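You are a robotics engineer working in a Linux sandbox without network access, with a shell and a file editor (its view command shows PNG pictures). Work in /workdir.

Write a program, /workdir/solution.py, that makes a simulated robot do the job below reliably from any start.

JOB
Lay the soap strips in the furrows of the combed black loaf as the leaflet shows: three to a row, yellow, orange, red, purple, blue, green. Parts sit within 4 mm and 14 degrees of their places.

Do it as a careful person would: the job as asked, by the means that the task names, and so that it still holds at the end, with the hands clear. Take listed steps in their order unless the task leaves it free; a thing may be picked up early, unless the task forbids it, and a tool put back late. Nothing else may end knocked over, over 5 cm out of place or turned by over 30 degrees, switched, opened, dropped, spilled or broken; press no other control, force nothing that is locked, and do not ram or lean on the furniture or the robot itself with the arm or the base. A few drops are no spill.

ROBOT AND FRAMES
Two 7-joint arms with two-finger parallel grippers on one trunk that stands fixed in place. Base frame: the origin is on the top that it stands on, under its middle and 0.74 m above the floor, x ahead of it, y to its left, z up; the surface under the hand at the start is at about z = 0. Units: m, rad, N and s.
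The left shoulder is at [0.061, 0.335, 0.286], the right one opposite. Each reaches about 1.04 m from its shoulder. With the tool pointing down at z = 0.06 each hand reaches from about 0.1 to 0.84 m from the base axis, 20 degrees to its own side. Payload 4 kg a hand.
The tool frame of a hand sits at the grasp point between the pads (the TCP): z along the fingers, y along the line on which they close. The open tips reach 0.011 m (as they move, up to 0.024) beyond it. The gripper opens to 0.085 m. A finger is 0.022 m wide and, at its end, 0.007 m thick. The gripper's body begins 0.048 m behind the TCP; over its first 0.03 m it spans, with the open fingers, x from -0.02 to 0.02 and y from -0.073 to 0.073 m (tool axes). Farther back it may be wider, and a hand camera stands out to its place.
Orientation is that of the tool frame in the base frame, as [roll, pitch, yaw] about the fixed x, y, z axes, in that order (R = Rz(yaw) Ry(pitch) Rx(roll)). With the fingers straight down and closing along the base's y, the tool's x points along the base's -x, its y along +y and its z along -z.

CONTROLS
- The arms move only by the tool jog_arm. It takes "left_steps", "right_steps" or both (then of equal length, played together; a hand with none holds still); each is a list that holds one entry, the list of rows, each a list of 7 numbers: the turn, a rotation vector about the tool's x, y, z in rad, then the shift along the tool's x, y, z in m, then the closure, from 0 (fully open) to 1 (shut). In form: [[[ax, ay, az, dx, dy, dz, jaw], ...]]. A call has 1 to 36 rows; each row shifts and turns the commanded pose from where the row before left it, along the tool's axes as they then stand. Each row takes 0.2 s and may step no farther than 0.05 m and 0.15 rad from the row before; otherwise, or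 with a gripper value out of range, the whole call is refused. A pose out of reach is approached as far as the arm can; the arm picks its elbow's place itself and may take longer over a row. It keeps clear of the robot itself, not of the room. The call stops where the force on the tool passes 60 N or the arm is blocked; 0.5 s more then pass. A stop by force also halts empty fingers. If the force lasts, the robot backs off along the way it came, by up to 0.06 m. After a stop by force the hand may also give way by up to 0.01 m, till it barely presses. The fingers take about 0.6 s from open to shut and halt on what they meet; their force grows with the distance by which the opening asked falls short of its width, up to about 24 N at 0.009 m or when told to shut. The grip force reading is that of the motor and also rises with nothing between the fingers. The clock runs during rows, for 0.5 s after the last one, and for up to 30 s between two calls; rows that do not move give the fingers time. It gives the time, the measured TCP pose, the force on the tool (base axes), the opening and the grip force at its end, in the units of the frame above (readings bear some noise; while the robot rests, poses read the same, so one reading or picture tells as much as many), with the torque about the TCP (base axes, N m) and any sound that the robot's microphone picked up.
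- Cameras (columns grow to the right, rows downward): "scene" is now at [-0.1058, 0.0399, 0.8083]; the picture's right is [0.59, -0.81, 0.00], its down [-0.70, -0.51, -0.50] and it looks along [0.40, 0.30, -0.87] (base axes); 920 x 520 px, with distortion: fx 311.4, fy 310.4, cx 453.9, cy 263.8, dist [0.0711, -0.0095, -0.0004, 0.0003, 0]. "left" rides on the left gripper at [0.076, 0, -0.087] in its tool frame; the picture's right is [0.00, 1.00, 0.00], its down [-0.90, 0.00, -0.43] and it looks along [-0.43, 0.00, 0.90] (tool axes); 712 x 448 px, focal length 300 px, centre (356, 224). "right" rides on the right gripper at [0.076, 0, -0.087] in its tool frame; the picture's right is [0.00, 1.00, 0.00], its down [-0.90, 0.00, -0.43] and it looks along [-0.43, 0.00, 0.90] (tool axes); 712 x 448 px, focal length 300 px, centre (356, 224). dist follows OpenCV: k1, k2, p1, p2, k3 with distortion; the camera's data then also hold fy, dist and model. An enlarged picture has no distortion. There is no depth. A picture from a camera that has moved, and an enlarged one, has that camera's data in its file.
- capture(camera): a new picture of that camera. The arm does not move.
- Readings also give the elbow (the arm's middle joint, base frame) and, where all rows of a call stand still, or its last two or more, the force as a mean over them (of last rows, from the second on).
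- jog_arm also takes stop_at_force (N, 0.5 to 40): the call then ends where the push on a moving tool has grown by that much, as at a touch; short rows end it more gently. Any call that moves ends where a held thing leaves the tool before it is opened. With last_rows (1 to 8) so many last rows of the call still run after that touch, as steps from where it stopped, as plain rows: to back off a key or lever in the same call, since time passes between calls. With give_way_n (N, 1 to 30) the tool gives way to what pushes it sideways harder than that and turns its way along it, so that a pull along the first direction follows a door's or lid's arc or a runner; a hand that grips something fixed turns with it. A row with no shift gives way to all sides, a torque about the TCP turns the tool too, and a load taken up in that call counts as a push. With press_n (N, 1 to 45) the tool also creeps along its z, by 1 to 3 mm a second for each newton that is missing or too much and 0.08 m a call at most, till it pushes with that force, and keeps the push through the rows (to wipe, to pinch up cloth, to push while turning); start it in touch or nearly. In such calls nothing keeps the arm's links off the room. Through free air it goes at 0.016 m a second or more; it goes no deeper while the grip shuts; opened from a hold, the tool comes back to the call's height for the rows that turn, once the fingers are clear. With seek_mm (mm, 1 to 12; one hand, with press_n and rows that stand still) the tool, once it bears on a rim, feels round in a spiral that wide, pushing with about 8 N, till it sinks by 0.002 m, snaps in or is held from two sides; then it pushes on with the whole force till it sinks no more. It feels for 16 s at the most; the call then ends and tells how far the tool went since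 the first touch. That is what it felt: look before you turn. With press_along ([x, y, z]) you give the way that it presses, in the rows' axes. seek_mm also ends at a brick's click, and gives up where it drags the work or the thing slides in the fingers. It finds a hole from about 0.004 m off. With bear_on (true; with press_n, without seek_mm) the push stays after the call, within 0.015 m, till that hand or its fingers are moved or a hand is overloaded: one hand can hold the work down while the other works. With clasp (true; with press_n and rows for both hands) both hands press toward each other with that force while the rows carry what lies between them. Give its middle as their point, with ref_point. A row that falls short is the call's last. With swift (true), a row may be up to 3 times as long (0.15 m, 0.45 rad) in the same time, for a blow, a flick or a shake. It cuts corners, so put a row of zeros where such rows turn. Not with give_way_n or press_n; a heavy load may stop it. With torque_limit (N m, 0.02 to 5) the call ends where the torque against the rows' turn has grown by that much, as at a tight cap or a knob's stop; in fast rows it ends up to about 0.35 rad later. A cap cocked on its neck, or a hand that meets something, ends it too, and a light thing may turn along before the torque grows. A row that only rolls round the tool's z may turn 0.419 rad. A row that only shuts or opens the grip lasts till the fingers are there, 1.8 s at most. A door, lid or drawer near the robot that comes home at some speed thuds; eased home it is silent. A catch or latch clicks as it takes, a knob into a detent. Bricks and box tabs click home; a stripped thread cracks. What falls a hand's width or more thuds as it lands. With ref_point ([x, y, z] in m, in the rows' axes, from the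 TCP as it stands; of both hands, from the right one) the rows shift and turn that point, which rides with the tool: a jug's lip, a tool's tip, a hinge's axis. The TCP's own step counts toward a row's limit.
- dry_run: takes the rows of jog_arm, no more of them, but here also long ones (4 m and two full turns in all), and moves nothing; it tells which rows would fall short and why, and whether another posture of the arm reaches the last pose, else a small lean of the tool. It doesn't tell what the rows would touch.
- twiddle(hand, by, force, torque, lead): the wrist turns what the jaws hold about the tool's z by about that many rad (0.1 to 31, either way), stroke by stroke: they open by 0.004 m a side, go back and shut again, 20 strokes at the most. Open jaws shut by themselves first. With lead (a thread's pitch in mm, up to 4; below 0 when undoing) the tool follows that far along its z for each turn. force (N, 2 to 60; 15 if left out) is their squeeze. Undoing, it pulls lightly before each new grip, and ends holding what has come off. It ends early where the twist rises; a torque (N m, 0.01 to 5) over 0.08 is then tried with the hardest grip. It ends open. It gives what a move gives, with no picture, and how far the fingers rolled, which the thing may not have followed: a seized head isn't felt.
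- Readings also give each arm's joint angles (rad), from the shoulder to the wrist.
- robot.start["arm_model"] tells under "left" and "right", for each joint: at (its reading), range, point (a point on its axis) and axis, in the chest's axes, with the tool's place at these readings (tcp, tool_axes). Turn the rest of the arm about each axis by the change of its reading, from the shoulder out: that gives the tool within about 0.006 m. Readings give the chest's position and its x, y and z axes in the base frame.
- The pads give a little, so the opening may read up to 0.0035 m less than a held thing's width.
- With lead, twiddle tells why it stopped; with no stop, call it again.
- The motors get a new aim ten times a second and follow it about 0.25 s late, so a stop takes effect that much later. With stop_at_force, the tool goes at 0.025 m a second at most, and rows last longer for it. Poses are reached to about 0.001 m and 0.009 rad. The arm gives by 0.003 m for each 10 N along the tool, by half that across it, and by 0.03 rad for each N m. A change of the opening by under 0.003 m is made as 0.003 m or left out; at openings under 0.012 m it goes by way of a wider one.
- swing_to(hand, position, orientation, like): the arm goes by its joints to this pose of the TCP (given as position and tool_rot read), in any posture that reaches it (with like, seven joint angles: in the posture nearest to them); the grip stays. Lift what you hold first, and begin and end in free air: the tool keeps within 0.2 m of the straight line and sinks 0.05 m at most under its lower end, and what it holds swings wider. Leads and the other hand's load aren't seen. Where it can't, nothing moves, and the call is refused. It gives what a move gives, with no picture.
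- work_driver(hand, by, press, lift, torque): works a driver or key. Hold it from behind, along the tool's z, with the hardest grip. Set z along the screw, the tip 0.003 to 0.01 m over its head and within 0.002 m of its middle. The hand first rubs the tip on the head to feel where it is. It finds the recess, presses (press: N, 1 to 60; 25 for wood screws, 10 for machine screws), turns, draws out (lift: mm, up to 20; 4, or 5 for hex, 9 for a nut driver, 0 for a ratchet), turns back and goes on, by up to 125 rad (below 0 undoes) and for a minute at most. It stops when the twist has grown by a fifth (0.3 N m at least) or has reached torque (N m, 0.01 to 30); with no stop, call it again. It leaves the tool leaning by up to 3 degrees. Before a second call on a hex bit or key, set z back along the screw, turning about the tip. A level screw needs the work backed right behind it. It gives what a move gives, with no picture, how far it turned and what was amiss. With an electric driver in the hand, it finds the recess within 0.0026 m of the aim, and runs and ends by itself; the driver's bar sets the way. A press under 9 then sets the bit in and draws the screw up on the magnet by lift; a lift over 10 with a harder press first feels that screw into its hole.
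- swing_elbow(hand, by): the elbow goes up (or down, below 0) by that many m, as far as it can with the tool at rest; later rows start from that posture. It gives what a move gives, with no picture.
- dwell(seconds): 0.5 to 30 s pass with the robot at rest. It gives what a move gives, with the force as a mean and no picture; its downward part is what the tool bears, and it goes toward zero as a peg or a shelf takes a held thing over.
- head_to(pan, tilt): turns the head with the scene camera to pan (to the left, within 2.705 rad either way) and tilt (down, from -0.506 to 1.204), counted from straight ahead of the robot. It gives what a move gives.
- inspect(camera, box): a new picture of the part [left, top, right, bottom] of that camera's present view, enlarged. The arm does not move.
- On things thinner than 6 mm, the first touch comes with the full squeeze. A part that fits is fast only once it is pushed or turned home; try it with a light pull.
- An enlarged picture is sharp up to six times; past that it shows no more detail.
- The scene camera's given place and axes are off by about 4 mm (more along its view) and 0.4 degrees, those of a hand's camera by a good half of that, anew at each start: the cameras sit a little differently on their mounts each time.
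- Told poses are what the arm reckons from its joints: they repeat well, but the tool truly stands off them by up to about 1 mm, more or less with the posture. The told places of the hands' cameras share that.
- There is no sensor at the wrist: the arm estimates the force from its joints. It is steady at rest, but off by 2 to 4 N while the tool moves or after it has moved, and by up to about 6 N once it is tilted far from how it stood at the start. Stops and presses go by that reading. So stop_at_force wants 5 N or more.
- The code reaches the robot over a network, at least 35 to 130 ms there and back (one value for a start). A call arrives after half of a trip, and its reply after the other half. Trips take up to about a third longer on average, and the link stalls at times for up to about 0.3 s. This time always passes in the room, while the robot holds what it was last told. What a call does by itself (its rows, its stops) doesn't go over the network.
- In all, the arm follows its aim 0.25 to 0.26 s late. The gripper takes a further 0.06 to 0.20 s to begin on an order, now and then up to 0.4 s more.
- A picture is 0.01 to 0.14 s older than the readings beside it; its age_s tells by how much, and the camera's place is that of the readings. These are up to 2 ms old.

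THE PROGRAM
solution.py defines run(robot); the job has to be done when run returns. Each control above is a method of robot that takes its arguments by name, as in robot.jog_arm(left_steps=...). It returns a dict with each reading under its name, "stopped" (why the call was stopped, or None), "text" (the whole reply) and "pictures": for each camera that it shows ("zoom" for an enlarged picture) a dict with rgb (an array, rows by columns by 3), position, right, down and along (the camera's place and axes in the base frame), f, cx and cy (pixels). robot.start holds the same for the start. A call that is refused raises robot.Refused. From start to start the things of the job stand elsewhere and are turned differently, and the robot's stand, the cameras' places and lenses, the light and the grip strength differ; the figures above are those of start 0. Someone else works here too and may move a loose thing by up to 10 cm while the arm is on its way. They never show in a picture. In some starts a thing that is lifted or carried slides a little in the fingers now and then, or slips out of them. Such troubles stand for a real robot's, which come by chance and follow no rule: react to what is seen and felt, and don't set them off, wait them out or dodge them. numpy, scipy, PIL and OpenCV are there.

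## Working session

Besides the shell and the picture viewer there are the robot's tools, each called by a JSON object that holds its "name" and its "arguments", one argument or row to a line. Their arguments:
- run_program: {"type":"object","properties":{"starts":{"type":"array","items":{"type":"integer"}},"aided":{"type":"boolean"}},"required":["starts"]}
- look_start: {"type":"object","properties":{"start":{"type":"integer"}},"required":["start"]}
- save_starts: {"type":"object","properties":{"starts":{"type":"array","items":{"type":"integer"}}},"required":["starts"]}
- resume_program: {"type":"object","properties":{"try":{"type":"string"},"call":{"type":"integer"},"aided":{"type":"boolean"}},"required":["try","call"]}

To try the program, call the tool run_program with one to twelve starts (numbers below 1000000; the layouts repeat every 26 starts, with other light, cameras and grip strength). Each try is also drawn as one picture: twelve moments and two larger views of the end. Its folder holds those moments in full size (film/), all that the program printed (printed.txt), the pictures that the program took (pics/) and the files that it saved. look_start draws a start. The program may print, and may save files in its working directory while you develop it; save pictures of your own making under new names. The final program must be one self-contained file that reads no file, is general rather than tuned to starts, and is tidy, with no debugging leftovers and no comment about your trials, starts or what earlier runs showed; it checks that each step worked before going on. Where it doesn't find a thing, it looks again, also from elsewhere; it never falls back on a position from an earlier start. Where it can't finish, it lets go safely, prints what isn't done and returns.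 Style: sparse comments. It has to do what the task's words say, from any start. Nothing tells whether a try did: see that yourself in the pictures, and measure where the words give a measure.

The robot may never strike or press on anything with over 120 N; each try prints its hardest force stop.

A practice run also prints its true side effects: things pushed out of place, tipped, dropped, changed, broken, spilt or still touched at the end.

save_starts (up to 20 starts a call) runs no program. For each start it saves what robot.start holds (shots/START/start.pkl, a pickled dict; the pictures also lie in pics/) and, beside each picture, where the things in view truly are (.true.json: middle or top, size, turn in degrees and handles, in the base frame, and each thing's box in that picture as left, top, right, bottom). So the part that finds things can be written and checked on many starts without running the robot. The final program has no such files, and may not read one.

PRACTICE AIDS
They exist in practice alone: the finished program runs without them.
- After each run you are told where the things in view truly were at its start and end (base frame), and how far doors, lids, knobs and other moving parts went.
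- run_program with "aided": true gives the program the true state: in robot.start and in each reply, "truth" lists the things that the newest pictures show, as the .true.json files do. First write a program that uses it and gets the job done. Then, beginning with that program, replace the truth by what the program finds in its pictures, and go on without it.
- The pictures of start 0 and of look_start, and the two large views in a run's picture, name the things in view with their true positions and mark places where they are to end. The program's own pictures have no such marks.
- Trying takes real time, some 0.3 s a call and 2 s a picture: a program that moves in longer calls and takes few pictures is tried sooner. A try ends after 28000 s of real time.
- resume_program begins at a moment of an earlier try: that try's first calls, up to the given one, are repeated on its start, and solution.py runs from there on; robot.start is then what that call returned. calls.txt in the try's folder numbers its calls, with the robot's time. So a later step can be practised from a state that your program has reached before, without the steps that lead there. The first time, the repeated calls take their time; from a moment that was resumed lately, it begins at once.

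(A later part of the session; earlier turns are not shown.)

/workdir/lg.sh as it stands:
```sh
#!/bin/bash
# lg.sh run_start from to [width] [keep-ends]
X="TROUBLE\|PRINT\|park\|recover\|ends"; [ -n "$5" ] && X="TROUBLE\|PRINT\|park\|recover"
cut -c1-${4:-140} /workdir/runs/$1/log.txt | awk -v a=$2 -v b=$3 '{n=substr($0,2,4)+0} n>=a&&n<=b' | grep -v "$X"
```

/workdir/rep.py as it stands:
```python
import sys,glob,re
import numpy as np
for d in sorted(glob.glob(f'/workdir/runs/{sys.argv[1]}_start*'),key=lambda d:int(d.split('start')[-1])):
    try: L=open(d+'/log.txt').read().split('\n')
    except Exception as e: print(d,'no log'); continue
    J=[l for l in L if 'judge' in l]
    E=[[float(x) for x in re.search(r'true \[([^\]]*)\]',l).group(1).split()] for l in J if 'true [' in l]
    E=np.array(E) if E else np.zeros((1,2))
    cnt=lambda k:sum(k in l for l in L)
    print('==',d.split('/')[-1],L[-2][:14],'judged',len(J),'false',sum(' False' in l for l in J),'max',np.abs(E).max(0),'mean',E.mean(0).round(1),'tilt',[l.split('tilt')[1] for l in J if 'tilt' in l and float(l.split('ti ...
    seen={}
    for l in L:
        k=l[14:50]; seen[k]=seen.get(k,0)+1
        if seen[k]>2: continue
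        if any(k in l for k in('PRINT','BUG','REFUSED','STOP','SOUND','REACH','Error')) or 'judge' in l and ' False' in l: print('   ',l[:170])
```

{"name": "run_program", "arguments": {
  "starts": [17,18,19,23,25,39,8,41,42,55,62,64],
  "aided": true
}}

```text
start 17: the program ran to its end; ended at 583 s after 466 calls; force stops 0; side effects: none; picture: runs/033_start17/film.png
truly, at the start (base frame, m): yellow soap strip middle [0.218, 0.046, 0.007], turned 16.0 degrees; yellow soap strip middle [0.274, 0.368, 0.007], turned -179.0 degrees; yellow soap strip middle [0.157, 0.227, 0.007], turned 69.0 degrees; orange soap strip middle [0.257, 0.23, 0.007], turned -3.0 degrees; orange soap strip middle [0.139, 0.04, 0.007], turned 83.0 degrees; orange soap strip middle [0.243, -0.199, 0.007], turned -91.0 degrees; red soap strip middle [0.552, -0.229, 0.007], turned -84.0 degrees; red soap strip middle [0.118, 0.115, 0.007], turned -177.0 degrees; red soap strip middle [0.105, -0.11, 0.007], turned 72.0 degrees; purple soap strip middle [0.388, 0.312, 0.007], turned 171.0 degrees; purple soap strip middle [0.391, 0.387, 0.007], turned 153.0 degrees; purple soap strip middle [0.259, -0.022, 0.007], turned 9.0 degrees; blue soap strip middle [0.251, 0.161, 0.007], turned 22.0 degrees; blue soap strip middle [0.255, -0.099, 0.007], turned 14.0 degrees; blue soap strip middle [0.423, -0.213, 0.007], turned -44.0 degrees; green soap strip middle [0.175, -0.212, 0.007], turned -124.0 degrees
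truly, at the end (base frame, m): yellow soap strip middle [0.427, -0.015, 0.099], turned 90.0 degrees; yellow soap strip middle [0.425, 0.179, 0.099], turned 90.0 degrees; yellow soap strip middle [0.426, 0.082, 0.099], turned 91.0 degrees; orange soap strip middle [0.411, -0.017, 0.099], turned 90.0 degrees; orange soap strip middle [0.412, 0.082, 0.099], turned 90.0 degrees; orange soap strip middle [0.411, 0.178, 0.099], turned -90.0 degrees; red soap strip middle [0.397, 0.082, 0.099], turned -89.0 degrees; red soap strip middle [0.396, 0.178, 0.099], turned 90.0 degrees; red soap strip middle [0.397, -0.019, 0.099], turned 90.0 degrees; purple soap strip middle [0.381, 0.178, 0.099], turned -90.0 degrees; purple soap strip middle [0.381, 0.08, 0.099], turned 90.0 degrees; purple soap strip middle [0.381, -0.017, 0.099], turned -90.0 degrees; blue soap strip middle [0.367, 0.081, 0.099], turned -90.0 degrees; blue soap strip middle [0.366, 0.179, 0.099], turned 90.0 degrees; blue soap strip middle [0.367, -0.017, 0.099], turned 90.0 degrees; green soap strip middle [0.351, 0.179, 0.099], turned -89.0 degrees

start 18: the program ran to its end; ended at 727 s after 563 calls; force stops 0; side effects: none; picture: runs/033_start18/film.png
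truly, at the start (base frame, m): yellow soap strip middle [0.258, 0.121, 0.007], turned -32.0 degrees; yellow soap strip middle [0.428, 0.395, 0.007], turned 1.0 degrees; orange soap strip middle [0.255, 0.34, 0.007], turned -8.0 degrees; orange soap strip middle [0.16, -0.064, 0.007], turned -2.0 degrees; orange soap strip middle [0.519, -0.111, 0.007], turned -95.0 degrees; red soap strip middle [0.325, -0.038, 0.007], turned -13.0 degrees; red soap strip middle [0.257, 0.232, 0.007], turned 175.0 degrees; red soap strip middle [0.153, -0.19, 0.007], turned -177.0 degrees; purple soap strip middle [0.258, 0.45, 0.007], turned 21.0 degrees; purple soap strip middle [0.492, 0.478, 0.007], turned -140.0 degrees; purple soap strip middle [0.146, 0.024, 0.007], turned 75.0 degrees; blue soap strip middle [0.105, 0.194, 0.007], turned -79.0 degrees; blue soap strip middle [0.375, -0.147, 0.007], turned -161.0 degrees; blue soap strip middle [0.367, -0.104, 0.007], turned 0.0 degrees; green soap strip middle [0.177, -0.113, 0.007], turned -168.0 degrees; green soap strip middle [0.272, 0.4, 0.007], turned -5.0 degrees
truly, at the end (base frame, m): yellow soap strip middle [0.427, 0.083, 0.099], turned -90.0 degrees; yellow soap strip middle [0.426, 0.278, 0.099], turned -90.0 degrees; yellow soap strip middle [0.426, 0.181, 0.099], turned -90.0 degrees; orange soap strip middle [0.411, 0.278, 0.099], turned 90.0 degrees; orange soap strip middle [0.411, 0.181, 0.099], turned 90.0 degrees; orange soap strip middle [0.411, 0.082, 0.099], turned -90.0 degrees; red soap strip middle [0.396, 0.179, 0.099], turned 90.0 degrees; red soap strip middle [0.396, 0.277, 0.099], turned 90.0 degrees; red soap strip middle [0.396, 0.082, 0.099], turned -90.0 degrees; purple soap strip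 middle [0.381, 0.279, 0.099], turned 90.0 degrees; purple soap strip middle [0.382, 0.182, 0.099], turned -90.0 degrees; purple soap strip middle [0.382, 0.085, 0.099], turned 90.0 degrees; blue soap strip middle [0.367, 0.279, 0.099], turned 90.0 degrees; blue soap strip middle [0.367, 0.182, 0.099], turned -91.0 degrees; blue soap strip middle [0.366, 0.082, 0.099], turned 90.0 degrees; green soap strip middle [0.352, 0.18, 0.099], turned -90.0 degrees

start 19: the program ran to its end; ended at 668 s after 568 calls; force stops 0; side effects: none; picture: runs/033_start19/film.png
truly, at the start (base frame, m): yellow soap strip middle [0.12, 0.026, 0.007], turned 157.0 degrees; yellow soap strip middle [0.177, 0.376, 0.007], turned 3.0 degrees; yellow soap strip middle [0.267, 0.336, 0.007], turned 177.0 degrees; orange soap strip middle [0.273, 0.248, 0.007], turned 108.0 degrees; orange soap strip middle [0.245, 0.025, 0.007], turned -4.0 degrees; orange soap strip middle [0.484, -0.162, 0.007], turned 19.0 degrees; red soap strip middle [0.151, -0.072, 0.007], turned 168.0 degrees; red soap strip middle [0.23, 0.15, 0.007], turned -4.0 degrees; red soap strip middle [0.305, -0.129, 0.007], turned -4.0 degrees; purple soap strip middle [0.37, 0.39, 0.007], turned -176.0 degrees; purple soap strip middle [0.378, 0.312, 0.007], turned 13.0 degrees; purple soap strip middle [0.144, 0.153, 0.007], turned 108.0 degrees; blue soap strip middle [0.487, 0.304, 0.007], turned -94.0 degrees; blue soap strip middle [0.448, -0.239, 0.007], turned 6.0 degrees; blue soap strip middle [0.326, -0.218, 0.007], turned -165.0 degrees; green soap strip middle [0.17, -0.159, 0.007], turned -76.0 degrees
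truly, at the end (base frame, m): yellow soap strip middle [0.426, 0.081, 0.099], turned 90.0 degrees; yellow soap strip middle [0.427, 0.179, 0.099], turned 90.0 degrees; yellow soap strip middle [0.426, -0.017, 0.099], turned 90.0 degrees; orange soap strip middle [0.411, 0.082, 0.099], turned 90.0 degrees; orange soap strip middle [0.411, -0.018, 0.099], turned -89.0 degrees; orange soap strip middle [0.412, 0.178, 0.099], turned 90.0 degrees; red soap strip middle [0.396, 0.08, 0.099], turned 90.0 degrees; red soap strip middle [0.396, -0.017, 0.099], turned -90.0 degrees; red soap strip middle [0.396, 0.179, 0.099], turned 90.0 degrees; purple soap strip middle [0.382, 0.082, 0.099], turned 90.0 degrees; purple soap strip middle [0.381, 0.178, 0.099], turned -90.0 degrees; purple soap strip middle [0.381, -0.018, 0.099], turned 90.0 degrees; blue soap strip middle [0.367, 0.082, 0.099], turned -90.0 degrees; blue soap strip middle [0.367, 0.179, 0.099], turned 90.0 degrees; blue soap strip middle [0.367, -0.018, 0.099], turned -90.0 degrees; green soap strip middle [0.352, -0.015, 0.099], turned -90.0 degrees

start 23: the program ran to its end; ended at 826 s after 567 calls; force stops 0; side effects: none; picture: runs/033_start23/film.png
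truly, at the start (base frame, m): yellow soap strip middle [0.262, 0.453, 0.007], turned -180.0 degrees; yellow soap strip middle [0.092, 0.521, 0.007], turned -98.0 degrees; yellow soap strip middle [0.302, 0.756, 0.007], turned 44.0 degrees; orange soap strip middle [0.257, 0.638, 0.007], turned 5.0 degrees; orange soap strip middle [0.167, 0.328, 0.007], turned 0.0 degrees; orange soap strip middle [0.269, 0.256, 0.007], turned 76.0 degrees; red soap strip middle [0.467, 0.25, 0.007], turned -166.0 degrees; red soap strip middle [0.268, 0.554, 0.007], turned -19.0 degrees; red soap strip middle [0.235, 0.381, 0.007], turned 16.0 degrees; purple soap strip middle [0.537, 0.767, 0.007], turned 171.0 degrees; purple soap strip middle [0.489, 0.667, 0.007], turned -102.0 degrees; purple soap strip middle [0.148, 0.266, 0.007], turned 179.0 degrees; blue soap strip middle [0.123, 0.723, 0.007], turned -125.0 degrees; blue soap strip middle [0.145, 0.418, 0.007], turned -77.0 degrees; blue soap strip middle [0.465, 0.192, 0.007], turned 3.0 degrees; green soap strip middle [0.359, 0.227, 0.007], turned -136.0 degrees
truly, at the end (base frame, m): yellow soap strip middle [0.426, 0.58, 0.099], turned -91.0 degrees; yellow soap strip middle [0.427, 0.481, 0.099], turned 90.0 degrees; yellow soap strip middle [0.426, 0.383, 0.099], turned -91.0 degrees; orange soap strip middle [0.411, 0.383, 0.099], turned -90.0 degrees; orange soap strip middle [0.411, 0.577, 0.099], turned -90.0 degrees; orange soap strip middle [0.411, 0.481, 0.099], turned 90.0 degrees; red soap strip middle [0.396, 0.384, 0.099], turned -90.0 degrees; red soap strip middle [0.396, 0.482, 0.099], turned -90.0 degrees; red soap strip middle [0.396, 0.579, 0.099], turned 90.0 degrees; purple soap strip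 middle [0.382, 0.482, 0.099], turned 90.0 degrees; purple soap strip middle [0.381, 0.384, 0.099], turned -90.0 degrees; purple soap strip middle [0.382, 0.579, 0.099], turned 90.0 degrees; blue soap strip middle [0.367, 0.384, 0.099], turned 90.0 degrees; blue soap strip middle [0.367, 0.579, 0.099], turned -90.0 degrees; blue soap strip middle [0.367, 0.481, 0.099], turned 90.0 degrees; green soap strip middle [0.352, 0.481, 0.099], turned -90.0 degrees

start 25: the program ran to its end; ended at 748 s after 590 calls; force stops 0; side effects: none; picture: runs/033_start25/film.png
truly, at the start (base frame, m): yellow soap strip middle [0.246, 0.112, 0.007], turned -6.0 degrees; yellow soap strip middle [0.245, 0.424, 0.007], turned 155.0 degrees; yellow soap strip middle [0.423, 0.378, 0.007], turned -2.0 degrees; orange soap strip middle [0.247, 0.289, 0.007], turned 6.0 degrees; orange soap strip middle [0.283, -0.001, 0.007], turned -127.0 degrees; orange soap strip middle [0.403, -0.144, 0.007], turned 19.0 degrees; red soap strip middle [0.448, -0.089, 0.007], turned 8.0 degrees; red soap strip middle [0.129, 0.179, 0.007], turned 111.0 degrees; red soap strip middle [0.137, 0.034, 0.007], turned 23.0 degrees; purple soap strip middle [0.373, 0.411, 0.007], turned -1.0 degrees; purple soap strip middle [0.412, 0.447, 0.007], turned -5.0 degrees; purple soap strip middle [0.253, 0.072, 0.007], turned -1.0 degrees; blue soap strip middle [0.251, 0.209, 0.007], turned -21.0 degrees; blue soap strip middle [0.204, -0.067, 0.007], turned -108.0 degrees; blue soap strip middle [0.417, -0.191, 0.007], turned -176.0 degrees; green soap strip middle [0.104, -0.073, 0.007], turned -119.0 degrees
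truly, at the end (base frame, m): yellow soap strip middle [0.427, 0.033, 0.099], turned 90.0 degrees; yellow soap strip middle [0.426, 0.229, 0.099], turned -91.0 degrees; yellow soap strip middle [0.427, 0.131, 0.099], turned -90.0 degrees; orange soap strip middle [0.411, 0.033, 0.099], turned 90.0 degrees; orange soap strip middle [0.412, 0.13, 0.099], turned -90.0 degrees; orange soap strip middle [0.411, 0.229, 0.099], turned 90.0 degrees; red soap strip middle [0.396, 0.227, 0.099], turned -90.0 degrees; red soap strip middle [0.396, 0.033, 0.099], turned 90.0 degrees; red soap strip middle [0.396, 0.131, 0.099], turned 90.0 degrees; purple soap strip middle [0.382, 0.13, 0.099], turned -90.0 degrees; purple soap strip middle [0.382, 0.228, 0.099], turned -90.0 degrees; purple soap strip middle [0.381, 0.034, 0.099], turned -90.0 degrees; blue soap strip middle [0.367, 0.13, 0.099], turned 90.0 degrees; blue soap strip middle [0.367, 0.033, 0.099], turned -90.0 degrees; blue soap strip middle [0.367, 0.228, 0.099], turned 89.0 degrees; green soap strip middle [0.352, 0.13, 0.099], turned -90.0 degrees

start 39: the program ran to its end; ended at 1301 s after 1008 calls; force stops 0; side effects: rb green0 is still touched; picture: runs/033_start39/film.png
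truly, at the start (base frame, m): yellow soap strip middle [0.241, 0.257, 0.007], turned 15.0 degrees; yellow soap strip middle [0.34, 0.591, 0.007], turned 3.0 degrees; yellow soap strip middle [0.348, 0.519, 0.007], turned -168.0 degrees; orange soap strip middle [0.256, 0.507, 0.007], turned -67.0 degrees; orange soap strip middle [0.353, -0.052, 0.007], turned 8.0 degrees; orange soap strip middle [0.484, 0.066, 0.007], turned -9.0 degrees; red soap strip middle [0.249, 0.194, 0.007], turned 2.0 degrees; red soap strip middle [0.196, 0.127, 0.007], turned -16.0 degrees; purple soap strip middle [0.459, 0.574, 0.007], turned 18.0 degrees; purple soap strip middle [0.087, 0.176, 0.007], turned 180.0 degrees; blue soap strip middle [0.251, 0.401, 0.007], turned 14.0 degrees; blue soap strip middle [0.12, -0.035, 0.007], turned -124.0 degrees; blue soap strip middle [0.491, 0.012, 0.007], turned -8.0 degrees; green soap strip middle [0.34, 0.043, 0.007], turned 157.0 degrees; green soap strip middle [0.157, 0.266, 0.007], turned 103.0 degrees; green soap strip middle [0.236, 0.355, 0.007], turned -7.0 degrees
truly, at the end (base frame, m): yellow soap strip middle [0.441, 0.283, 0.099], turned 92.0 degrees; yellow soap strip middle [0.445, 0.185, 0.099], turned -88.0 degrees; yellow soap strip middle [0.437, 0.379, 0.099], turned 92.0 degrees; orange soap strip middle [0.43, 0.185, 0.099], turned -88.0 degrees; orange soap strip middle [0.427, 0.283, 0.099], turned 92.0 degrees; orange soap strip middle [0.423, 0.378, 0.099], turned 92.0 degrees; red soap strip middle [0.411, 0.282, 0.099], turned 92.0 degrees; red soap strip middle [0.408, 0.378, 0.099], turned -88.0 degrees; red soap strip middle [0.416, 0.182, 0.099], turned 92.0 degrees; purple soap strip middle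 [0.396, 0.281, 0.099], turned -88.0 degrees; purple soap strip middle [0.4, 0.183, 0.099], turned -88.0 degrees; purple soap strip middle [0.394, 0.379, 0.099], turned -88.0 degrees; blue soap strip middle [0.378, 0.377, 0.099], turned -88.0 degrees; blue soap strip middle [0.382, 0.282, 0.099], turned -88.0 degrees; blue soap strip middle [0.386, 0.183, 0.099], turned -88.0 degrees; green soap strip middle [0.364, 0.376, 0.105], turned -88.0 degrees
not done: CAP

start 8: the program ran to its end; ended at 793 s after 581 calls; force stops 0; side effects: none; picture: runs/033_start8/film.png
truly, at the start (base frame, m): yellow soap strip middle [0.088, -0.159, 0.007], turned 77.0 degrees; yellow soap strip middle [0.304, 0.32, 0.007], turned -18.0 degrees; yellow soap strip middle [0.361, 0.379, 0.007], turned -13.0 degrees; orange soap strip middle [0.15, 0.019, 0.007], turned 69.0 degrees; orange soap strip middle [0.22, -0.078, 0.007], turned -3.0 degrees; orange soap strip middle [0.48, -0.148, 0.007], turned -79.0 degrees; red soap strip middle [0.149, -0.265, 0.007], turned -166.0 degrees; red soap strip middle [0.24, 0.142, 0.007], turned 1.0 degrees; red soap strip middle [0.26, 0.014, 0.007], turned -11.0 degrees; purple soap strip middle [0.092, 0.165, 0.007], turned 129.0 degrees; purple soap strip middle [0.177, 0.388, 0.007], turned 13.0 degrees; purple soap strip middle [0.239, 0.075, 0.007], turned 13.0 degrees; blue soap strip middle [0.222, 0.209, 0.007], turned 12.0 degrees; blue soap strip middle [0.209, -0.139, 0.007], turned 19.0 degrees; blue soap strip middle [0.391, -0.254, 0.007], turned 1.0 degrees; green soap strip middle [0.409, -0.167, 0.007], turned -70.0 degrees
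truly, at the end (base frame, m): yellow soap strip middle [0.426, -0.016, 0.099], turned 89.0 degrees; yellow soap strip middle [0.426, 0.179, 0.099], turned 91.0 degrees; yellow soap strip middle [0.426, 0.08, 0.099], turned -90.0 degrees; orange soap strip middle [0.411, 0.081, 0.099], turned 90.0 degrees; orange soap strip middle [0.412, -0.017, 0.099], turned -90.0 degrees; orange soap strip middle [0.411, 0.18, 0.099], turned -90.0 degrees; red soap strip middle [0.396, 0.181, 0.099], turned 90.0 degrees; red soap strip middle [0.396, -0.017, 0.099], turned -90.0 degrees; red soap strip middle [0.396, 0.08, 0.099], turned -90.0 degrees; purple soap strip middle [0.381, 0.081, 0.099], turned 90.0 degrees; purple soap strip middle [0.382, 0.179, 0.099], turned 90.0 degrees; purple soap strip middle [0.382, -0.016, 0.099], turned 90.0 degrees; blue soap strip middle [0.367, -0.017, 0.099], turned -90.0 degrees; blue soap strip middle [0.367, 0.178, 0.099], turned 90.0 degrees; blue soap strip middle [0.367, 0.08, 0.099], turned 90.0 degrees; green soap strip middle [0.352, -0.017, 0.099], turned -90.0 degrees

start 41: the program ran to its end; ended at 845 s after 591 calls; force stops 0; side effects: none; picture: runs/033_start41/film.png
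truly, at the start (base frame, m): yellow soap strip middle [0.248, 0.211, 0.007], turned 0.0 degrees; yellow soap strip middle [0.455, 0.41, 0.007], turned -166.0 degrees; orange soap strip middle [0.247, 0.325, 0.007], turned -9.0 degrees; orange soap strip middle [0.101, 0.224, 0.007], turned 80.0 degrees; orange soap strip middle [0.388, -0.048, 0.007], turned 10.0 degrees; red soap strip middle [0.268, -0.065, 0.007], turned -156.0 degrees; red soap strip middle [0.233, 0.249, 0.007], turned 174.0 degrees; red soap strip middle [0.468, -0.151, 0.007], turned -165.0 degrees; purple soap strip middle [0.22, 0.462, 0.007], turned -81.0 degrees; purple soap strip middle [0.402, 0.47, 0.007], turned -176.0 degrees; purple soap strip middle [0.179, 0.143, 0.007], turned 38.0 degrees; blue soap strip middle [0.249, 0.29, 0.007], turned 0.0 degrees; blue soap strip middle [0.203, 0.016, 0.007], turned 32.0 degrees; blue soap strip middle [0.504, -0.065, 0.007], turned 5.0 degrees; green soap strip middle [0.206, -0.174, 0.007], turned -128.0 degrees; green soap strip middle [0.305, 0.425, 0.007], turned 7.0 degrees
truly, at the end (base frame, m): yellow soap strip middle [0.426, 0.279, 0.099], turned 90.0 degrees; yellow soap strip middle [0.427, 0.182, 0.099], turned -91.0 degrees; yellow soap strip middle [0.427, 0.085, 0.099], turned -90.0 degrees; orange soap strip middle [0.412, 0.182, 0.099], turned 90.0 degrees; orange soap strip middle [0.411, 0.083, 0.099], turned 90.0 degrees; orange soap strip middle [0.411, 0.278, 0.099], turned 90.0 degrees; red soap strip middle [0.396, 0.083, 0.099], turned -90.0 degrees; red soap strip middle [0.397, 0.279, 0.099], turned 90.0 degrees; red soap strip middle [0.396, 0.182, 0.099], turned -90.0 degrees; purple soap strip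 middle [0.382, 0.279, 0.099], turned -90.0 degrees; purple soap strip middle [0.381, 0.084, 0.099], turned 90.0 degrees; purple soap strip middle [0.382, 0.182, 0.099], turned 90.0 degrees; blue soap strip middle [0.367, 0.279, 0.099], turned -90.0 degrees; blue soap strip middle [0.367, 0.084, 0.099], turned 90.0 degrees; blue soap strip middle [0.367, 0.182, 0.099], turned 90.0 degrees; green soap strip middle [0.351, 0.084, 0.099], turned -89.0 degrees

start 42: the program ran to its end; ended at 854 s after 589 calls; force stops 0; side effects: none; picture: runs/033_start42/film.png
truly, at the start (base frame, m): yellow soap strip middle [0.254, 0.209, 0.007], turned 4.0 degrees; yellow soap strip middle [0.24, 0.68, 0.007], turned -11.0 degrees; yellow soap strip middle [0.397, 0.605, 0.007], turned 1.0 degrees; orange soap strip middle [0.259, 0.561, 0.007], turned -22.0 degrees; orange soap strip middle [0.373, 0.163, 0.007], turned 163.0 degrees; orange soap strip middle [0.088, 0.153, 0.007], turned -121.0 degrees; red soap strip middle [0.263, 0.158, 0.007], turned -14.0 degrees; red soap strip middle [0.279, 0.467, 0.007], turned -129.0 degrees; red soap strip middle [0.15, 0.276, 0.007], turned -78.0 degrees; purple soap strip middle [0.484, 0.652, 0.007], turned -74.0 degrees; purple soap strip middle [0.361, 0.682, 0.007], turned -10.0 degrees; purple soap strip middle [0.261, 0.318, 0.007], turned -36.0 degrees; blue soap strip middle [0.253, 0.635, 0.007], turned -173.0 degrees; blue soap strip middle [0.499, 0.056, 0.007], turned 18.0 degrees; blue soap strip middle [0.358, 0.083, 0.007], turned 149.0 degrees; green soap strip middle [0.232, 0.096, 0.007], turned 153.0 degrees
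truly, at the end (base frame, m): yellow soap strip middle [0.426, 0.381, 0.099], turned 90.0 degrees; yellow soap strip middle [0.426, 0.283, 0.099], turned -90.0 degrees; yellow soap strip middle [0.426, 0.479, 0.099], turned -90.0 degrees; orange soap strip middle [0.411, 0.284, 0.099], turned -89.0 degrees; orange soap strip middle [0.411, 0.479, 0.099], turned 90.0 degrees; orange soap strip middle [0.411, 0.382, 0.099], turned -91.0 degrees; red soap strip middle [0.397, 0.285, 0.099], turned 90.0 degrees; red soap strip middle [0.397, 0.382, 0.099], turned 90.0 degrees; red soap strip middle [0.397, 0.479, 0.099], turned 90.0 degrees; purple soap strip middle [0.382, 0.283, 0.099], turned -89.0 degrees; purple soap strip middle [0.382, 0.38, 0.099], turned -90.0 degrees; purple soap strip middle [0.381, 0.478, 0.099], turned 90.0 degrees; blue soap strip middle [0.367, 0.479, 0.099], turned 90.0 degrees; blue soap strip middle [0.367, 0.383, 0.099], turned 90.0 degrees; blue soap strip middle [0.366, 0.284, 0.099], turned 90.0 degrees; green soap strip middle [0.352, 0.383, 0.099], turned -90.0 degrees

start 55: the program ran to its end; ended at 1007 s after 728 calls; force stops 0; side effects: none; picture: runs/033_start55/film.png
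truly, at the start (base frame, m): yellow soap strip middle [0.256, 0.248, 0.007], turned 1.0 degrees; yellow soap strip middle [0.396, 0.542, 0.007], turned -160.0 degrees; orange soap strip middle [0.256, 0.432, 0.007], turned -11.0 degrees; orange soap strip middle [0.136, 0.159, 0.007], turned 117.0 degrees; orange soap strip middle [0.338, 0.002, 0.007], turned -170.0 degrees; red soap strip middle [0.138, 0.039, 0.007], turned -162.0 degrees; red soap strip middle [0.26, 0.371, 0.007], turned -21.0 degrees; red soap strip middle [0.259, 0.116, 0.007], turned 18.0 degrees; purple soap strip middle [0.507, 0.398, 0.007], turned -90.0 degrees; purple soap strip middle [0.235, 0.193, 0.007], turned -15.0 degrees; blue soap strip middle [0.137, 0.303, 0.007], turned -104.0 degrees; blue soap strip middle [0.18, -0.054, 0.007], turned 113.0 degrees; blue soap strip middle [0.474, -0.011, 0.007], turned 91.0 degrees; green soap strip middle [0.326, 0.06, 0.007], turned 163.0 degrees; green soap strip middle [0.276, 0.51, 0.007], turned 18.0 degrees; green soap strip middle [0.247, 0.303, 0.007], turned 0.0 degrees
truly, at the end (base frame, m): yellow soap strip middle [0.426, 0.281, 0.099], turned 90.0 degrees; yellow soap strip middle [0.427, 0.183, 0.099], turned -90.0 degrees; yellow soap strip middle [0.426, 0.381, 0.099], turned -90.0 degrees; orange soap strip middle [0.411, 0.282, 0.099], turned -90.0 degrees; orange soap strip middle [0.411, 0.379, 0.099], turned -90.0 degrees; orange soap strip middle [0.411, 0.183, 0.099], turned -90.0 degrees; red soap strip middle [0.396, 0.281, 0.099], turned -90.0 degrees; red soap strip middle [0.396, 0.379, 0.099], turned 90.0 degrees; red soap strip middle [0.396, 0.182, 0.099], turned 90.0 degrees; purple soap strip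 middle [0.381, 0.379, 0.099], turned -90.0 degrees; purple soap strip middle [0.381, 0.183, 0.099], turned -89.0 degrees; purple soap strip middle [0.382, 0.282, 0.099], turned 90.0 degrees; blue soap strip middle [0.367, 0.378, 0.099], turned 90.0 degrees; blue soap strip middle [0.366, 0.28, 0.099], turned -90.0 degrees; blue soap strip middle [0.367, 0.184, 0.099], turned 90.0 degrees; green soap strip middle [0.351, 0.379, 0.099], turned -90.0 degrees

start 62: the program ran to its end; ended at 760 s after 599 calls; force stops 0; side effects: none; picture: runs/033_start62/film.png
truly, at the start (base frame, m): yellow soap strip middle [0.261, 0.446, 0.007], turned 37.0 degrees; yellow soap strip middle [0.168, 0.628, 0.007], turned 97.0 degrees; yellow soap strip middle [0.506, 0.722, 0.007], turned -169.0 degrees; orange soap strip middle [0.118, 0.478, 0.007], turned -98.0 degrees; orange soap strip middle [0.206, 0.319, 0.007], turned 29.0 degrees; orange soap strip middle [0.179, 0.126, 0.007], turned 41.0 degrees; red soap strip middle [0.376, 0.163, 0.007], turned -10.0 degrees; red soap strip middle [0.37, 0.709, 0.007], turned -6.0 degrees; red soap strip middle [0.198, 0.251, 0.007], turned -18.0 degrees; purple soap strip middle [0.088, 0.726, 0.007], turned 132.0 degrees; purple soap strip middle [0.391, 0.754, 0.007], turned 10.0 degrees; purple soap strip middle [0.171, 0.388, 0.007], turned 2.0 degrees; blue soap strip middle [0.256, 0.565, 0.007], turned -1.0 degrees; blue soap strip middle [0.315, 0.257, 0.007], turned -177.0 degrees; blue soap strip middle [0.164, 0.19, 0.007], turned 2.0 degrees; green soap strip middle [0.527, 0.153, 0.007], turned 156.0 degrees
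truly, at the end (base frame, m): yellow soap strip middle [0.426, 0.481, 0.099], turned -89.0 degrees; yellow soap strip middle [0.426, 0.384, 0.099], turned 90.0 degrees; yellow soap strip middle [0.426, 0.579, 0.099], turned 90.0 degrees; orange soap strip middle [0.411, 0.383, 0.099], turned -90.0 degrees; orange soap strip middle [0.411, 0.58, 0.099], turned 90.0 degrees; orange soap strip middle [0.411, 0.481, 0.099], turned 90.0 degrees; red soap strip middle [0.396, 0.383, 0.099], turned 90.0 degrees; red soap strip middle [0.397, 0.579, 0.099], turned -90.0 degrees; red soap strip middle [0.396, 0.48, 0.099], turned 90.0 degrees; purple soap strip middle [0.382, 0.384, 0.099], turned 90.0 degrees; purple soap strip middle [0.382, 0.482, 0.099], turned -90.0 degrees; purple soap strip middle [0.382, 0.578, 0.099], turned 91.0 degrees; blue soap strip middle [0.366, 0.383, 0.099], turned -90.0 degrees; blue soap strip middle [0.366, 0.48, 0.099], turned -90.0 degrees; blue soap strip middle [0.367, 0.579, 0.099], turned -89.0 degrees; green soap strip middle [0.352, 0.383, 0.099], turned -90.0 degrees

start 64: the program ran to its end; ended at 850 s after 612 calls; force stops 0; side effects: none; picture: runs/033_start64/film.png
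truly, at the start (base frame, m): yellow soap strip middle [0.166, 0.307, 0.007], turned 101.0 degrees; yellow soap strip middle [0.1, 0.529, 0.007], turned -170.0 degrees; yellow soap strip middle [0.379, 0.517, 0.007], turned 3.0 degrees; orange soap strip middle [0.034, 0.114, 0.007], turned 76.0 degrees; orange soap strip middle [0.454, 0.045, 0.007], turned -13.0 degrees; red soap strip middle [0.107, 0.035, 0.007], turned 44.0 degrees; red soap strip middle [0.185, 0.187, 0.007], turned -9.0 degrees; purple soap strip middle [0.255, 0.578, 0.007], turned 6.0 degrees; purple soap strip middle [0.367, 0.565, 0.007], turned -168.0 degrees; purple soap strip middle [0.263, 0.249, 0.007], turned 33.0 degrees; blue soap strip middle [0.261, 0.425, 0.007], turned -3.0 degrees; blue soap strip middle [0.273, 0.116, 0.007], turned 97.0 degrees; blue soap strip middle [0.359, -0.028, 0.007], turned -35.0 degrees; green soap strip middle [0.213, 0.061, 0.007], turned 125.0 degrees; green soap strip middle [0.256, 0.493, 0.007], turned 6.0 degrees; green soap strip middle [0.255, 0.358, 0.007], turned 4.0 degrees
truly, at the end (base frame, m): yellow soap strip middle [0.428, 0.28, 0.099], turned -90.0 degrees; yellow soap strip middle [0.426, 0.184, 0.099], turned 89.0 degrees; yellow soap strip middle [0.428, 0.38, 0.099], turned 90.0 degrees; orange soap strip middle [0.413, 0.282, 0.099], turned -90.0 degrees; orange soap strip middle [0.413, 0.379, 0.099], turned 90.0 degrees; orange soap strip middle [0.412, 0.183, 0.099], turned -90.0 degrees; red soap strip middle [0.397, 0.184, 0.099], turned 90.0 degrees; red soap strip middle [0.398, 0.379, 0.099], turned 90.0 degrees; red soap strip middle [0.398, 0.281, 0.099], turned 90.0 degrees; purple soap strip middle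 [0.383, 0.282, 0.099], turned -90.0 degrees; purple soap strip middle [0.382, 0.184, 0.099], turned 90.0 degrees; purple soap strip middle [0.384, 0.38, 0.099], turned 90.0 degrees; blue soap strip middle [0.368, 0.282, 0.099], turned -90.0 degrees; blue soap strip middle [0.368, 0.379, 0.099], turned 89.0 degrees; blue soap strip middle [0.368, 0.184, 0.099], turned -91.0 degrees; green soap strip middle [0.352, 0.184, 0.099], turned 90.0 degrees
```

```bash
cd /workdir && python rep.py 033
```

```text
== 033_start8 [ 581  792.9]  judged 18 false 0 max [1.9 2.4] mean [ 0.2 -0.1] tilt [] {'pick': 30, 'set_down': 8, 'drag': 8, 'look_at': 4, 'tidy_loaf': 1, 'calibrate': 2, 'forget': 2, 'rake': 4}
    [ 417  598.7]    STOP stopped in row 4 (left hand): the force on the tool changed by as much as was asked; the commanded pose now lies on the row's line, as far along as 
    [ 417  598.7] PRINT left arm stopped in row 4 (left hand): the force on the tool changed by as much as was asked; the commanded pose now lies on the row's line, as far al
    [ 451  640.5]    STOP stopped in row 3 (right hand): the held thing left the tool; the commanded pose is now the measured one
    [ 451  640.5] PRINT right arm stopped in row 3 (right hand): the held thing left the tool; the commanded pose is now the measured one
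    [ 494  682.2]    STOP stopped in row 5 (right hand): the held thing left the tool; the commanded pose is now the measured one
    [ 494  682.2] PRINT right arm stopped in row 5 (right hand): the held thing left the tool; the commanded pose is now the measured one
== 033_start17 [ 466  583.3]  judged 18 false 0 max [2.9 1.8] mean [ 0.2 -0.5] tilt [] {'pick': 21, 'set_down': 3, 'drag': 2, 'look_at': 1, 'tidy_loaf': 1, 'calibrate': 2}
== 033_start18 [ 563  726.5]  judged 18 false 0 max [1.8 2. ] mean [ 0.4 -0.2] tilt [] {'pick': 31, 'set_down': 11, 'tidy_loaf': 1, 'calibrate': 1, 'forget': 1}
    [ 137  184.1] PRINT the fingers found no orange strip between them
== 033_start19 [ 568  668.2]  judged 18 false 0 max [2.4 1.7] mean [ 0.4 -0. ] tilt [] {'pick': 29, 'set_down': 8, 'look_at': 1, 'tidy_loaf': 1, 'calibrate': 2}
    [ 137  161.7]    STOP stopped in row 5 (right hand): the held thing left the tool; the commanded pose is now the measured one
    [ 137  161.7] PRINT right arm stopped in row 5 (right hand): the held thing left the tool; the commanded pose is now the measured one
    [ 293  331.9]    STOP stopped in row 5 (right hand): the held thing left the tool; the commanded pose is now the measured one
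    [ 293  331.9] PRINT right arm stopped in row 5 (right hand): the held thing left the tool; the commanded pose is now the measured one
== 033_start23 [ 567  825.6]  judged 18 false 0 max [1.6 2.1] mean [-1.   0.7] tilt [] {'pick': 29, 'set_down': 10, 'drag': 4, 'look_at': 2, 'tidy_loaf': 1, 'calibrate': 1, 'forget': 1}
    [ 143  267.3]    STOP stopped in row 9 (left hand): the force on the tool changed by as much as was asked; the commanded pose now lies on the row's line, as far along as 
    [ 143  267.3] PRINT left arm stopped in row 9 (left hand): the force on the tool changed by as much as was asked; the commanded pose now lies on the row's line, as far al
== 033_start25 [ 590  747.9]  judged 18 false 0 max [1.9 1.9] mean [ 0.1 -0.1] tilt [] {'pick': 30, 'set_down': 11, 'drag': 3, 'look_at': 2, 'tidy_loaf': 1, 'calibrate': 2, 'forget': 3}
    [ 131  204.3] PRINT the fingers found no orange strip between them
== 033_start39 [1009 1300.4]  judged 27 false 11 max [6.7 1.7] mean [-0.4  0. ] tilt [' 54'] {'pick': 43, 'set_down': 20, 'look_at': 3, 'shove': 10, 'turn_over': 1, 'retrieve': 12, 'tidy_loaf': 5, 'calibrate': 1, 'refind': 2}
    [ 445  551.2]    STOP stopped in row 3 (left hand): the held thing left the tool; the commanded pose is now the measured one
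    [ 445  551.2] PRINT left arm stopped in row 3 (left hand): the held thing left the tool; the commanded pose is now the measured one
    [ 541  674.2]   judge (4, 2) False true [-6.7  1.3] z 0.099 yaw 88.0 tilt 54
    [ 551  682.6] PRINT the mould was not where it had been
    [ 570  702.8]    STOP stopped in row 2 (left hand): the held thing left the tool; the commanded pose is now the measured one
    [ 673  853.5]    STOP stopped in row 14 (left hand): the held thing left the tool; the commanded pose is now the measured one
    [ 673  853.5] PRINT left arm stopped in row 14 (left hand): the held thing left the tool; the commanded pose is now the measured one
    [ 728  932.3] PRINT the mould was not where it had been
    [ 742  941.8]   judge (5, 0) False 
    [ 759  961.4]   judge (5, 0) False 
    [ 858 1096.5]   -> REFUSED
    [1009 1300.4] PRINT not done: CAP
== 033_start41 [ 591  845.4]  judged 18 false 0 max [2.  1.5] mean [0.2 0.4] tilt [] {'pick': 43, 'set_down': 13, 'drag': 12, 'tidy_loaf': 1, 'calibrate': 1, 'forget': 1}
== 033_start42 [ 589  853.8]  judged 18 false 0 max [1.5 1.8] mean [ 0.8 -0.3] tilt [] {'pick': 34, 'set_down': 10, 'drag': 6, 'look_at': 3, 'tidy_loaf': 1, 'calibrate': 1, 'forget': 2}
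    [ 284  418.9] PRINT the fingers found no red strip between them
== 033_start55 [ 728 1007.4]  judged 18 false 0 max [1.7 1.6] mean [-0.6 -0.6] tilt [] {'pick': 46, 'set_down': 15, 'drag': 9, 'look_at': 4, 'tidy_loaf': 1, 'calibrate': 1, 'forget': 3}
    [  55  104.0] PRINT the fingers found no yellow strip between them
    [  65  117.4]    STOP stopped in row 5 (left hand): the held thing left the tool; the commanded pose is now the measured one
    [  65  117.4] PRINT left arm stopped in row 5 (left hand): the held thing left the tool; the commanded pose is now the measured one
    [ 291  462.1]    STOP stopped in row 5 (left hand): the held thing left the tool; the commanded pose is now the measured one
    [ 291  462.1] PRINT left arm stopped in row 5 (left hand): the held thing left the tool; the commanded pose is now the measured one
    [ 304  476.1]    STOP stopped in row 4 (left hand): the held thing left the tool; the commanded pose is now the measured one
    [ 304  476.1] PRINT left arm stopped in row 4 (left hand): the held thing left the tool; the commanded pose is now the measured one
    [ 561  807.4]    STOP stopped in row 4 (left hand): the held thing left the tool; the commanded pose is now the measured one
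    [ 561  807.4] PRINT left arm stopped in row 4 (left hand): the held thing left the tool; the commanded pose is now the measured one
== 033_start62 [ 599  760.1]  judged 18 false 0 max [0.8 1.4] mean [-0.2  0. ] tilt [] {'pick': 35, 'set_down': 14, 'tidy_loaf': 1, 'calibrate': 1, 'forget': 2}
    [  32   44.5] PRINT the fingers found no yellow strip between them
== 033_start64 [ 612  850.1]  judged 18 false 0 max [0.9 1.3] mean [-0.2 -0.6] tilt [] {'pick': 33, 'set_down': 12, 'drag': 2, 'look_at': 1, 'tidy_loaf': 1, 'calibrate': 1, 'forget': 1}
    [ 233  350.5] PRINT the fingers found no orange strip between them
```

```bash
cd /workdir && ./lg.sh 033_start39 430 800 190
```

```text
[ 437  542.1]   POSTURE  True False [11.5  1.   7.9] -0.5 true [ 0.1 -1.1] z 0.099 yaw -91.0 tilt 0
[ 437  542.1]   judge (3, 2) True true [0.1 1. ] z 0.099 yaw -91.0 tilt 0
[ 437  542.1] pick blue(0.491,0.013,172)
[ 445  551.2]    STOP stopped in row 3 (left hand): the held thing left the tool; the commanded pose is now the measured one
[ 448  554.2] pick blue(0.491,0.014,172)
[ 452  555.9]   POSTURE  True False [11.6  1.1 10.4] -0.1 true [-0.2 -1.1] z 0.007 yaw -8.0 tilt 0
[ 458  562.9]   -> <left direct=True gap=13 w=0.0129 at=0.030 p=0 r=0> held [ 0.03   -0.0001] q [ 0.735  0.654  0.124  1.569 -0.094  0.92  -0.435]
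[ 458  562.9] lay <left direct=True gap=13 w=0.0129 at=0.030 p=0 r=0> (4, 0)
[ 468  572.1]   POSTURE  True False [12.2  1.   9.1] -0.4 true [-0.1 -0.9] z 0.099 yaw -90.0 tilt 0
[ 468  572.1]   judge (4, 0) True true [-0.1 -0.7] z 0.099 yaw -90.0 tilt 0
[ 468  572.1] pick blue(0.118,-0.035,57)
[ 475  581.0]   -> <left direct=False gap=18 w=0.0131 at=0.030 p=0 r=10> held [0.03 0.  ] q [ 0.934  0.525 -0.396  1.915  0.103  0.876  0.791]
[ 475  581.0] set_down left
[ 482  589.4] pick blue(0.449,0.013,90)
[ 490  597.2]   -> <left direct=True gap=14 w=0.0129 at=0.022 p=0 r=0> held [0.0232 0.    ] q [ 0.56   0.625 -0.138  1.632  0.112  0.888  0.827]
[ 490  597.2] lay <left direct=True gap=14 w=0.0129 at=0.022 p=0 r=0> (4, 1)
[ 501  607.1]   POSTURE  True False [12.2  1.2  9.6] -0.1 true [-0.2 -0.1] z 0.099 yaw -90.0 tilt 0
[ 501  607.1]   judge (4, 1) True true [-0.2  1.3] z 0.099 yaw -90.0 tilt 0
[ 501  607.1] pick blue(0.252,0.403,14)
[ 512  631.9]   -> <right direct=False gap=9 w=0.0131 at=0.000 p=0 r=10> held [0. 0.] q [ 1.311  1.127  0.187  0.579 -0.271  1.302  2.19 ]
[ 512  631.9] set_down right
[ 519  642.9] pick blue(0.479,0.011,180)
[ 529  661.9]   -> <left direct=True gap=19 w=0.0129 at=0.030 p=0 r=0> held [0.0307 0.0001] q [ 0.934  0.667  0.414  1.592 -0.314  0.948 -0.405]
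[ 529  661.9] lay <left direct=True gap=19 w=0.0129 at=0.030 p=0 r=0> (4, 2)
[ 541  674.2]   POSTURE ROLLED False True [13.7  4.5  1.4] 6.1 true [-6.7 -1.3] z 0.099 yaw 88.0 tilt 54
[ 541  674.2]   judge (4, 2) False true [-6.7  1.3] z 0.099 yaw 88.0 tilt 54
[ 541  674.2] tidy_loaf
[ 547  679.9] refind_mould left
[ 553  684.1] tidy_loaf
[ 559  687.9]   ASTRAY blue (array([-0.035 ,  0.0971,  0.0942]), np.float64(89.0), 'true [-1.2  0.6] z 0.099 yaw 88.0 tilt 54')
[ 559  687.9] mend list blue ndarray 0
[ 562  691.6]   ASTRAY blue (array([-0.0351,  0.098 ,  0.092 ]), np.float64(89.0), 'true [-1.  -0.3] z 0.099 yaw 88.0 tilt 54')
[ 562  691.6] retrieve left blue ndarray
[ 570  702.8]    STOP stopped in row 2 (left hand): the held thing left the tool; the commanded pose is now the measured one
[ 578  711.0]   ASTRAY blue (array([-0.0355,  0.0974,  0.092 ]), np.float64(89.0), 'true [-0.6  0.3] z 0.099 yaw 88.0 tilt 62')
[ 578  711.0] mend list blue ndarray 1
[ 581  714.8]   ASTRAY blue (array([-0.0356,  0.098 ,  0.0909]), np.float64(89.0), 'true [-0.5 -0.3] z 0.099 yaw 88.0 tilt 62')
[ 581  714.8] retrieve left blue ndarray
[ 588  725.5] set_down left
[ 601  740.4] pick blue(0.448,0.013,30)
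[ 605  743.3]   POSTURE ROLLED False True [13.2  9.6 10. ] 0.4 true [-0.7 -0. ] z 0.006 yaw 30.0 tilt 90
[ 609  749.7]   -> <left direct=False gap=17 w=0.0147 at=-0.030 p=0 r=0> held [ 0.03 -0.  ] q [ 0.67   0.635 -0.106  1.613  0.08   0.904 -1.326]
[ 609  749.7] turn_over <left direct=False gap=17 w=0.0147 at=-0.030 p=0 r=0>
[ 619  771.7] set_down right
[ 628  788.4] pick blue(0.450,0.013,90)
[ 638  807.6]   -> <left direct=True gap=15 w=0.0129 at=-0.030 p=0 r=0> held [0.029 0.   ] q [ 0.754  0.682  0.049  1.504 -0.04   0.96  -2.262]
[ 638  807.6] lay <left direct=True gap=15 w=0.0129 at=-0.030 p=0 r=0> (4, 2)
[ 647  816.4]   POSTURE  True False [12.1  1.   9.8] 0.1 true [-0.2 -1.7] z 0.099 yaw -92.0 tilt 0
[ 647  816.4]   judge (4, 2) True true [-0.2 -1.7] z 0.099 yaw -92.0 tilt 0
[ 647  816.4] pick green(0.339,0.043,156)
[ 656  835.3]   -> <left direct=False gap=12 w=0.0131 at=-0.030 p=0 r=-10> held [ 0.03 -0.  ] q [ 0.459  0.712 -0.733  1.717  0.681  1.096  2.068]
[ 656  835.3] set_down left
[ 663  842.8] pick green(0.389,0.011,0)
[ 671  850.3]   -> <left direct=True gap=17 w=0.0129 at=0.030 p=0 r=0> held [0.031  0.0001] q [ 0.29   0.726 -0.714  1.648  0.553  0.979  1.943]
[ 671  850.3] lay <left direct=True gap=17 w=0.0129 at=0.030 p=0 r=0> (5, 0)
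[ 673  853.5]    STOP stopped in row 14 (left hand): the held thing left the tool; the commanded pose is now the measured one
[ 676  856.5] tidy_loaf
[ 682  861.9] pick green(0.235,0.354,173)
[ 692  882.6]   -> <right direct=False gap=23 w=0.0129 at=-0.030 p=0 r=-5> held [ 0.03 -0.  ] q [ 1.243  1.066 -0.079  0.703  0.054  1.288  1.731]
[ 692  882.6] set_down right
[ 699  892.1] pick green(0.449,0.011,0)
[ 713  916.9]   -> <left direct=True gap=25 w=0.0129 at=0.030 p=0 r=0> held [0.0304 0.0001] q [ 0.351  0.766 -0.529  1.464  0.428  1.03   2.154]
[ 713  916.9] lay <left direct=True gap=25 w=0.0129 at=0.030 p=0 r=0> (5, 0)
[ 724  927.8] refind_mould left
[ 731  934.9] tidy_loaf
[ 737  938.1]   ASTRAY green (array([-0.0372, -0.0933,  0.0959]), np.float64(93.0), '')
[ 737  938.1] mend list green ndarray 0
[ 740  941.8]   ASTRAY green (array([-0.0375, -0.0939,  0.0947]), np.float64(92.0), '')
[ 742  941.8]   POSTURE ROLLED False True [13.3  2.8  1.6] -0.9 
[ 742  941.8]   judge (5, 0) False 
[ 742  941.8] retrieve left green ndarray
[ 742  941.8] shove left ndarray ndarray
[ 754  957.7]   ASTRAY green (array([-0.0366, -0.0923,  0.0982]), np.float64(91.0), '')
[ 754  957.7] mend list green ndarray 1
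[ 757  961.4]   ASTRAY green (array([-0.0376, -0.0936,  0.095 ]), np.float64(92.0), '')
[ 759  961.4]   POSTURE ROLLED False False [13.3  2.6  1.7] -0.9 
[ 759  961.4]   judge (5, 0) False 
[ 759  961.4] retrieve left green ndarray
[ 759  961.4] shove left ndarray ndarray
[ 771  977.3]   ASTRAY green (array([-0.0368, -0.0928,  0.0968]), np.float64(92.0), '')
[ 771  977.3] mend list green ndarray 2
[ 774  981.0]   ASTRAY green (array([-0.0377, -0.0937,  0.0943]), np.float64(92.0), '')
[ 776  981.0]   POSTURE ROLLED False True [13.3  3.2  1.7] -1.1 
[ 776  981.0]   judge (5, 0) False 
[ 776  981.0] retrieve left green ndarray
[ 776  981.0] shove left ndarray ndarray
[ 788  996.9]   ASTRAY green (array([-0.0368, -0.093 ,  0.0969]), np.float64(93.0), '')
[ 788  996.9] mend list green ndarray 3
[ 791 1000.6]   ASTRAY green (array([-0.0371, -0.0935,  0.096 ]), np.float64(92.0), '')
[ 793 1000.6]   POSTURE  False False [11.5  1.2  0.9] -0.6 
[ 793 1000.6]   judge (5, 0) False 
[ 793 1000.6] retrieve left green ndarray
[ 793 1000.6] shove left ndarray ndarray
```

```bash
cd /workdir && sed -n '528,545p;712,726p' runs/033_start39/calls.txt | cut -c1-420; cat rp.py; cat pic.py; cat mont.py
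```

```text
528 660.3 s capture
529 661.9 s jog_arm
530 662.0 s dry_run
531 666.5 s jog_arm
532 666.6 s capture
533 668.6 s jog_arm
534 668.6 s capture
535 669.6 s jog_arm
536 670.6 s jog_arm
537 671.5 s jog_arm
538 672.7 s jog_arm
539 674.2 s jog_arm
540 674.3 s capture
541 674.4 s inspect
542 674.5 s dry_run
543 677.9 s jog_arm
544 677.9 s capture
545 678.2 s dry_run
712 915.3 s capture
713 916.9 s jog_arm
714 917.0 s dry_run
715 920.3 s jog_arm
716 920.4 s capture
717 922.1 s jog_arm
718 922.2 s capture
719 923.2 s jog_arm
720 924.1 s jog_arm
721 925.1 s jog_arm
722 926.2 s jog_arm
723 927.8 s jog_arm
724 927.9 s capture
725 928.8 s jog_arm
726 928.9 s dry_run
# replay of saved views: V=views('020_start2'); v=mk(rec)
import pickle,glob,os,build,geo,pic,sys
exec(build.s)
np.set_printoptions(precision=4, suppress=True, linewidth=200)
def views(run):
    d=glob.glob(f'/workdir/runs/{run}')[0]; V=pickle.load(open(d+'/views.pkl','rb')); F=pic.files(run)
    for r in V: r['file']=F.get(r['n']); r['run']=run
    return [r for r in V if r['file']]
def mk(r):
    v=View(geo.load(r['file'][:-4]),r['pose'],r['mount'],r['width']); v.balance(r['cast']); return v
def at(V,n): return max((r for r in V if r['n']<=n),key=lambda r:r['n'])
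def crop(r,x0=286,x1=426,y0=100,y1=400,k=2):
    im=cv2.imread(r['file'])[y0:y1,x0:x1]; im=cv2.resize(im,None,fx=k,fy=k,interpolation=cv2.INTER_CUBIC)
    cv2.putText(im,f"{r['run'][-2:]}:{r['n']}",(2,14),0,.5,(255,0,255),1); return im
# pic.py run call... -> file names of the pictures taken at or just before these calls
import sys,glob,os
def files(run):
    d=sorted(glob.glob(f"/workdir/runs/{run}*"))[0]
    calls=[int(l.split()[0]) for l in open(d+'/calls.txt') if l.split()[-1] in('capture','inspect','head_to')]
    F=sorted((f for f in glob.glob(d+'/pics/*.png') if not os.path.basename(f).startswith('000')),key=lambda f:int(os.path.basename(f).split('_')[0]))
    return dict(zip(calls,F))
def at(run,c):
    F=files(run); return F[max(k for k in F if k<=c)]
if __name__=='__main__': print(*[at(sys.argv[1],int(c)) for c in sys.argv[2:]])
import sys,cv2,numpy as np
def mont(files,out,cols,scale=1.0):
    ims=[cv2.imread(f) if isinstance(f,str) else f for f in files]
    h,w=ims[0].shape[:2]; h=int(h*scale);w=int(w*scale)
    ims=[cv2.resize(i,(w,h),interpolation=cv2.INTER_AREA) for i in ims]
    for i,f in zip(ims,files):
        if isinstance(f,str): cv2.putText(i,f.split('/')[-1][:-4],(4,14),0,0.45,(255,0,255),1)
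    while len(ims)%cols: ims.append(np.zeros_like(ims[0]))
    cv2.imwrite(out,np.vstack([np.hstack(ims[i:i+cols]) for i in range(0,len(ims),cols)]))
if __name__=='__main__': mont(sys.argv[4:],sys.argv[1],int(sys.argv[2]),float(sys.argv[3]))
```

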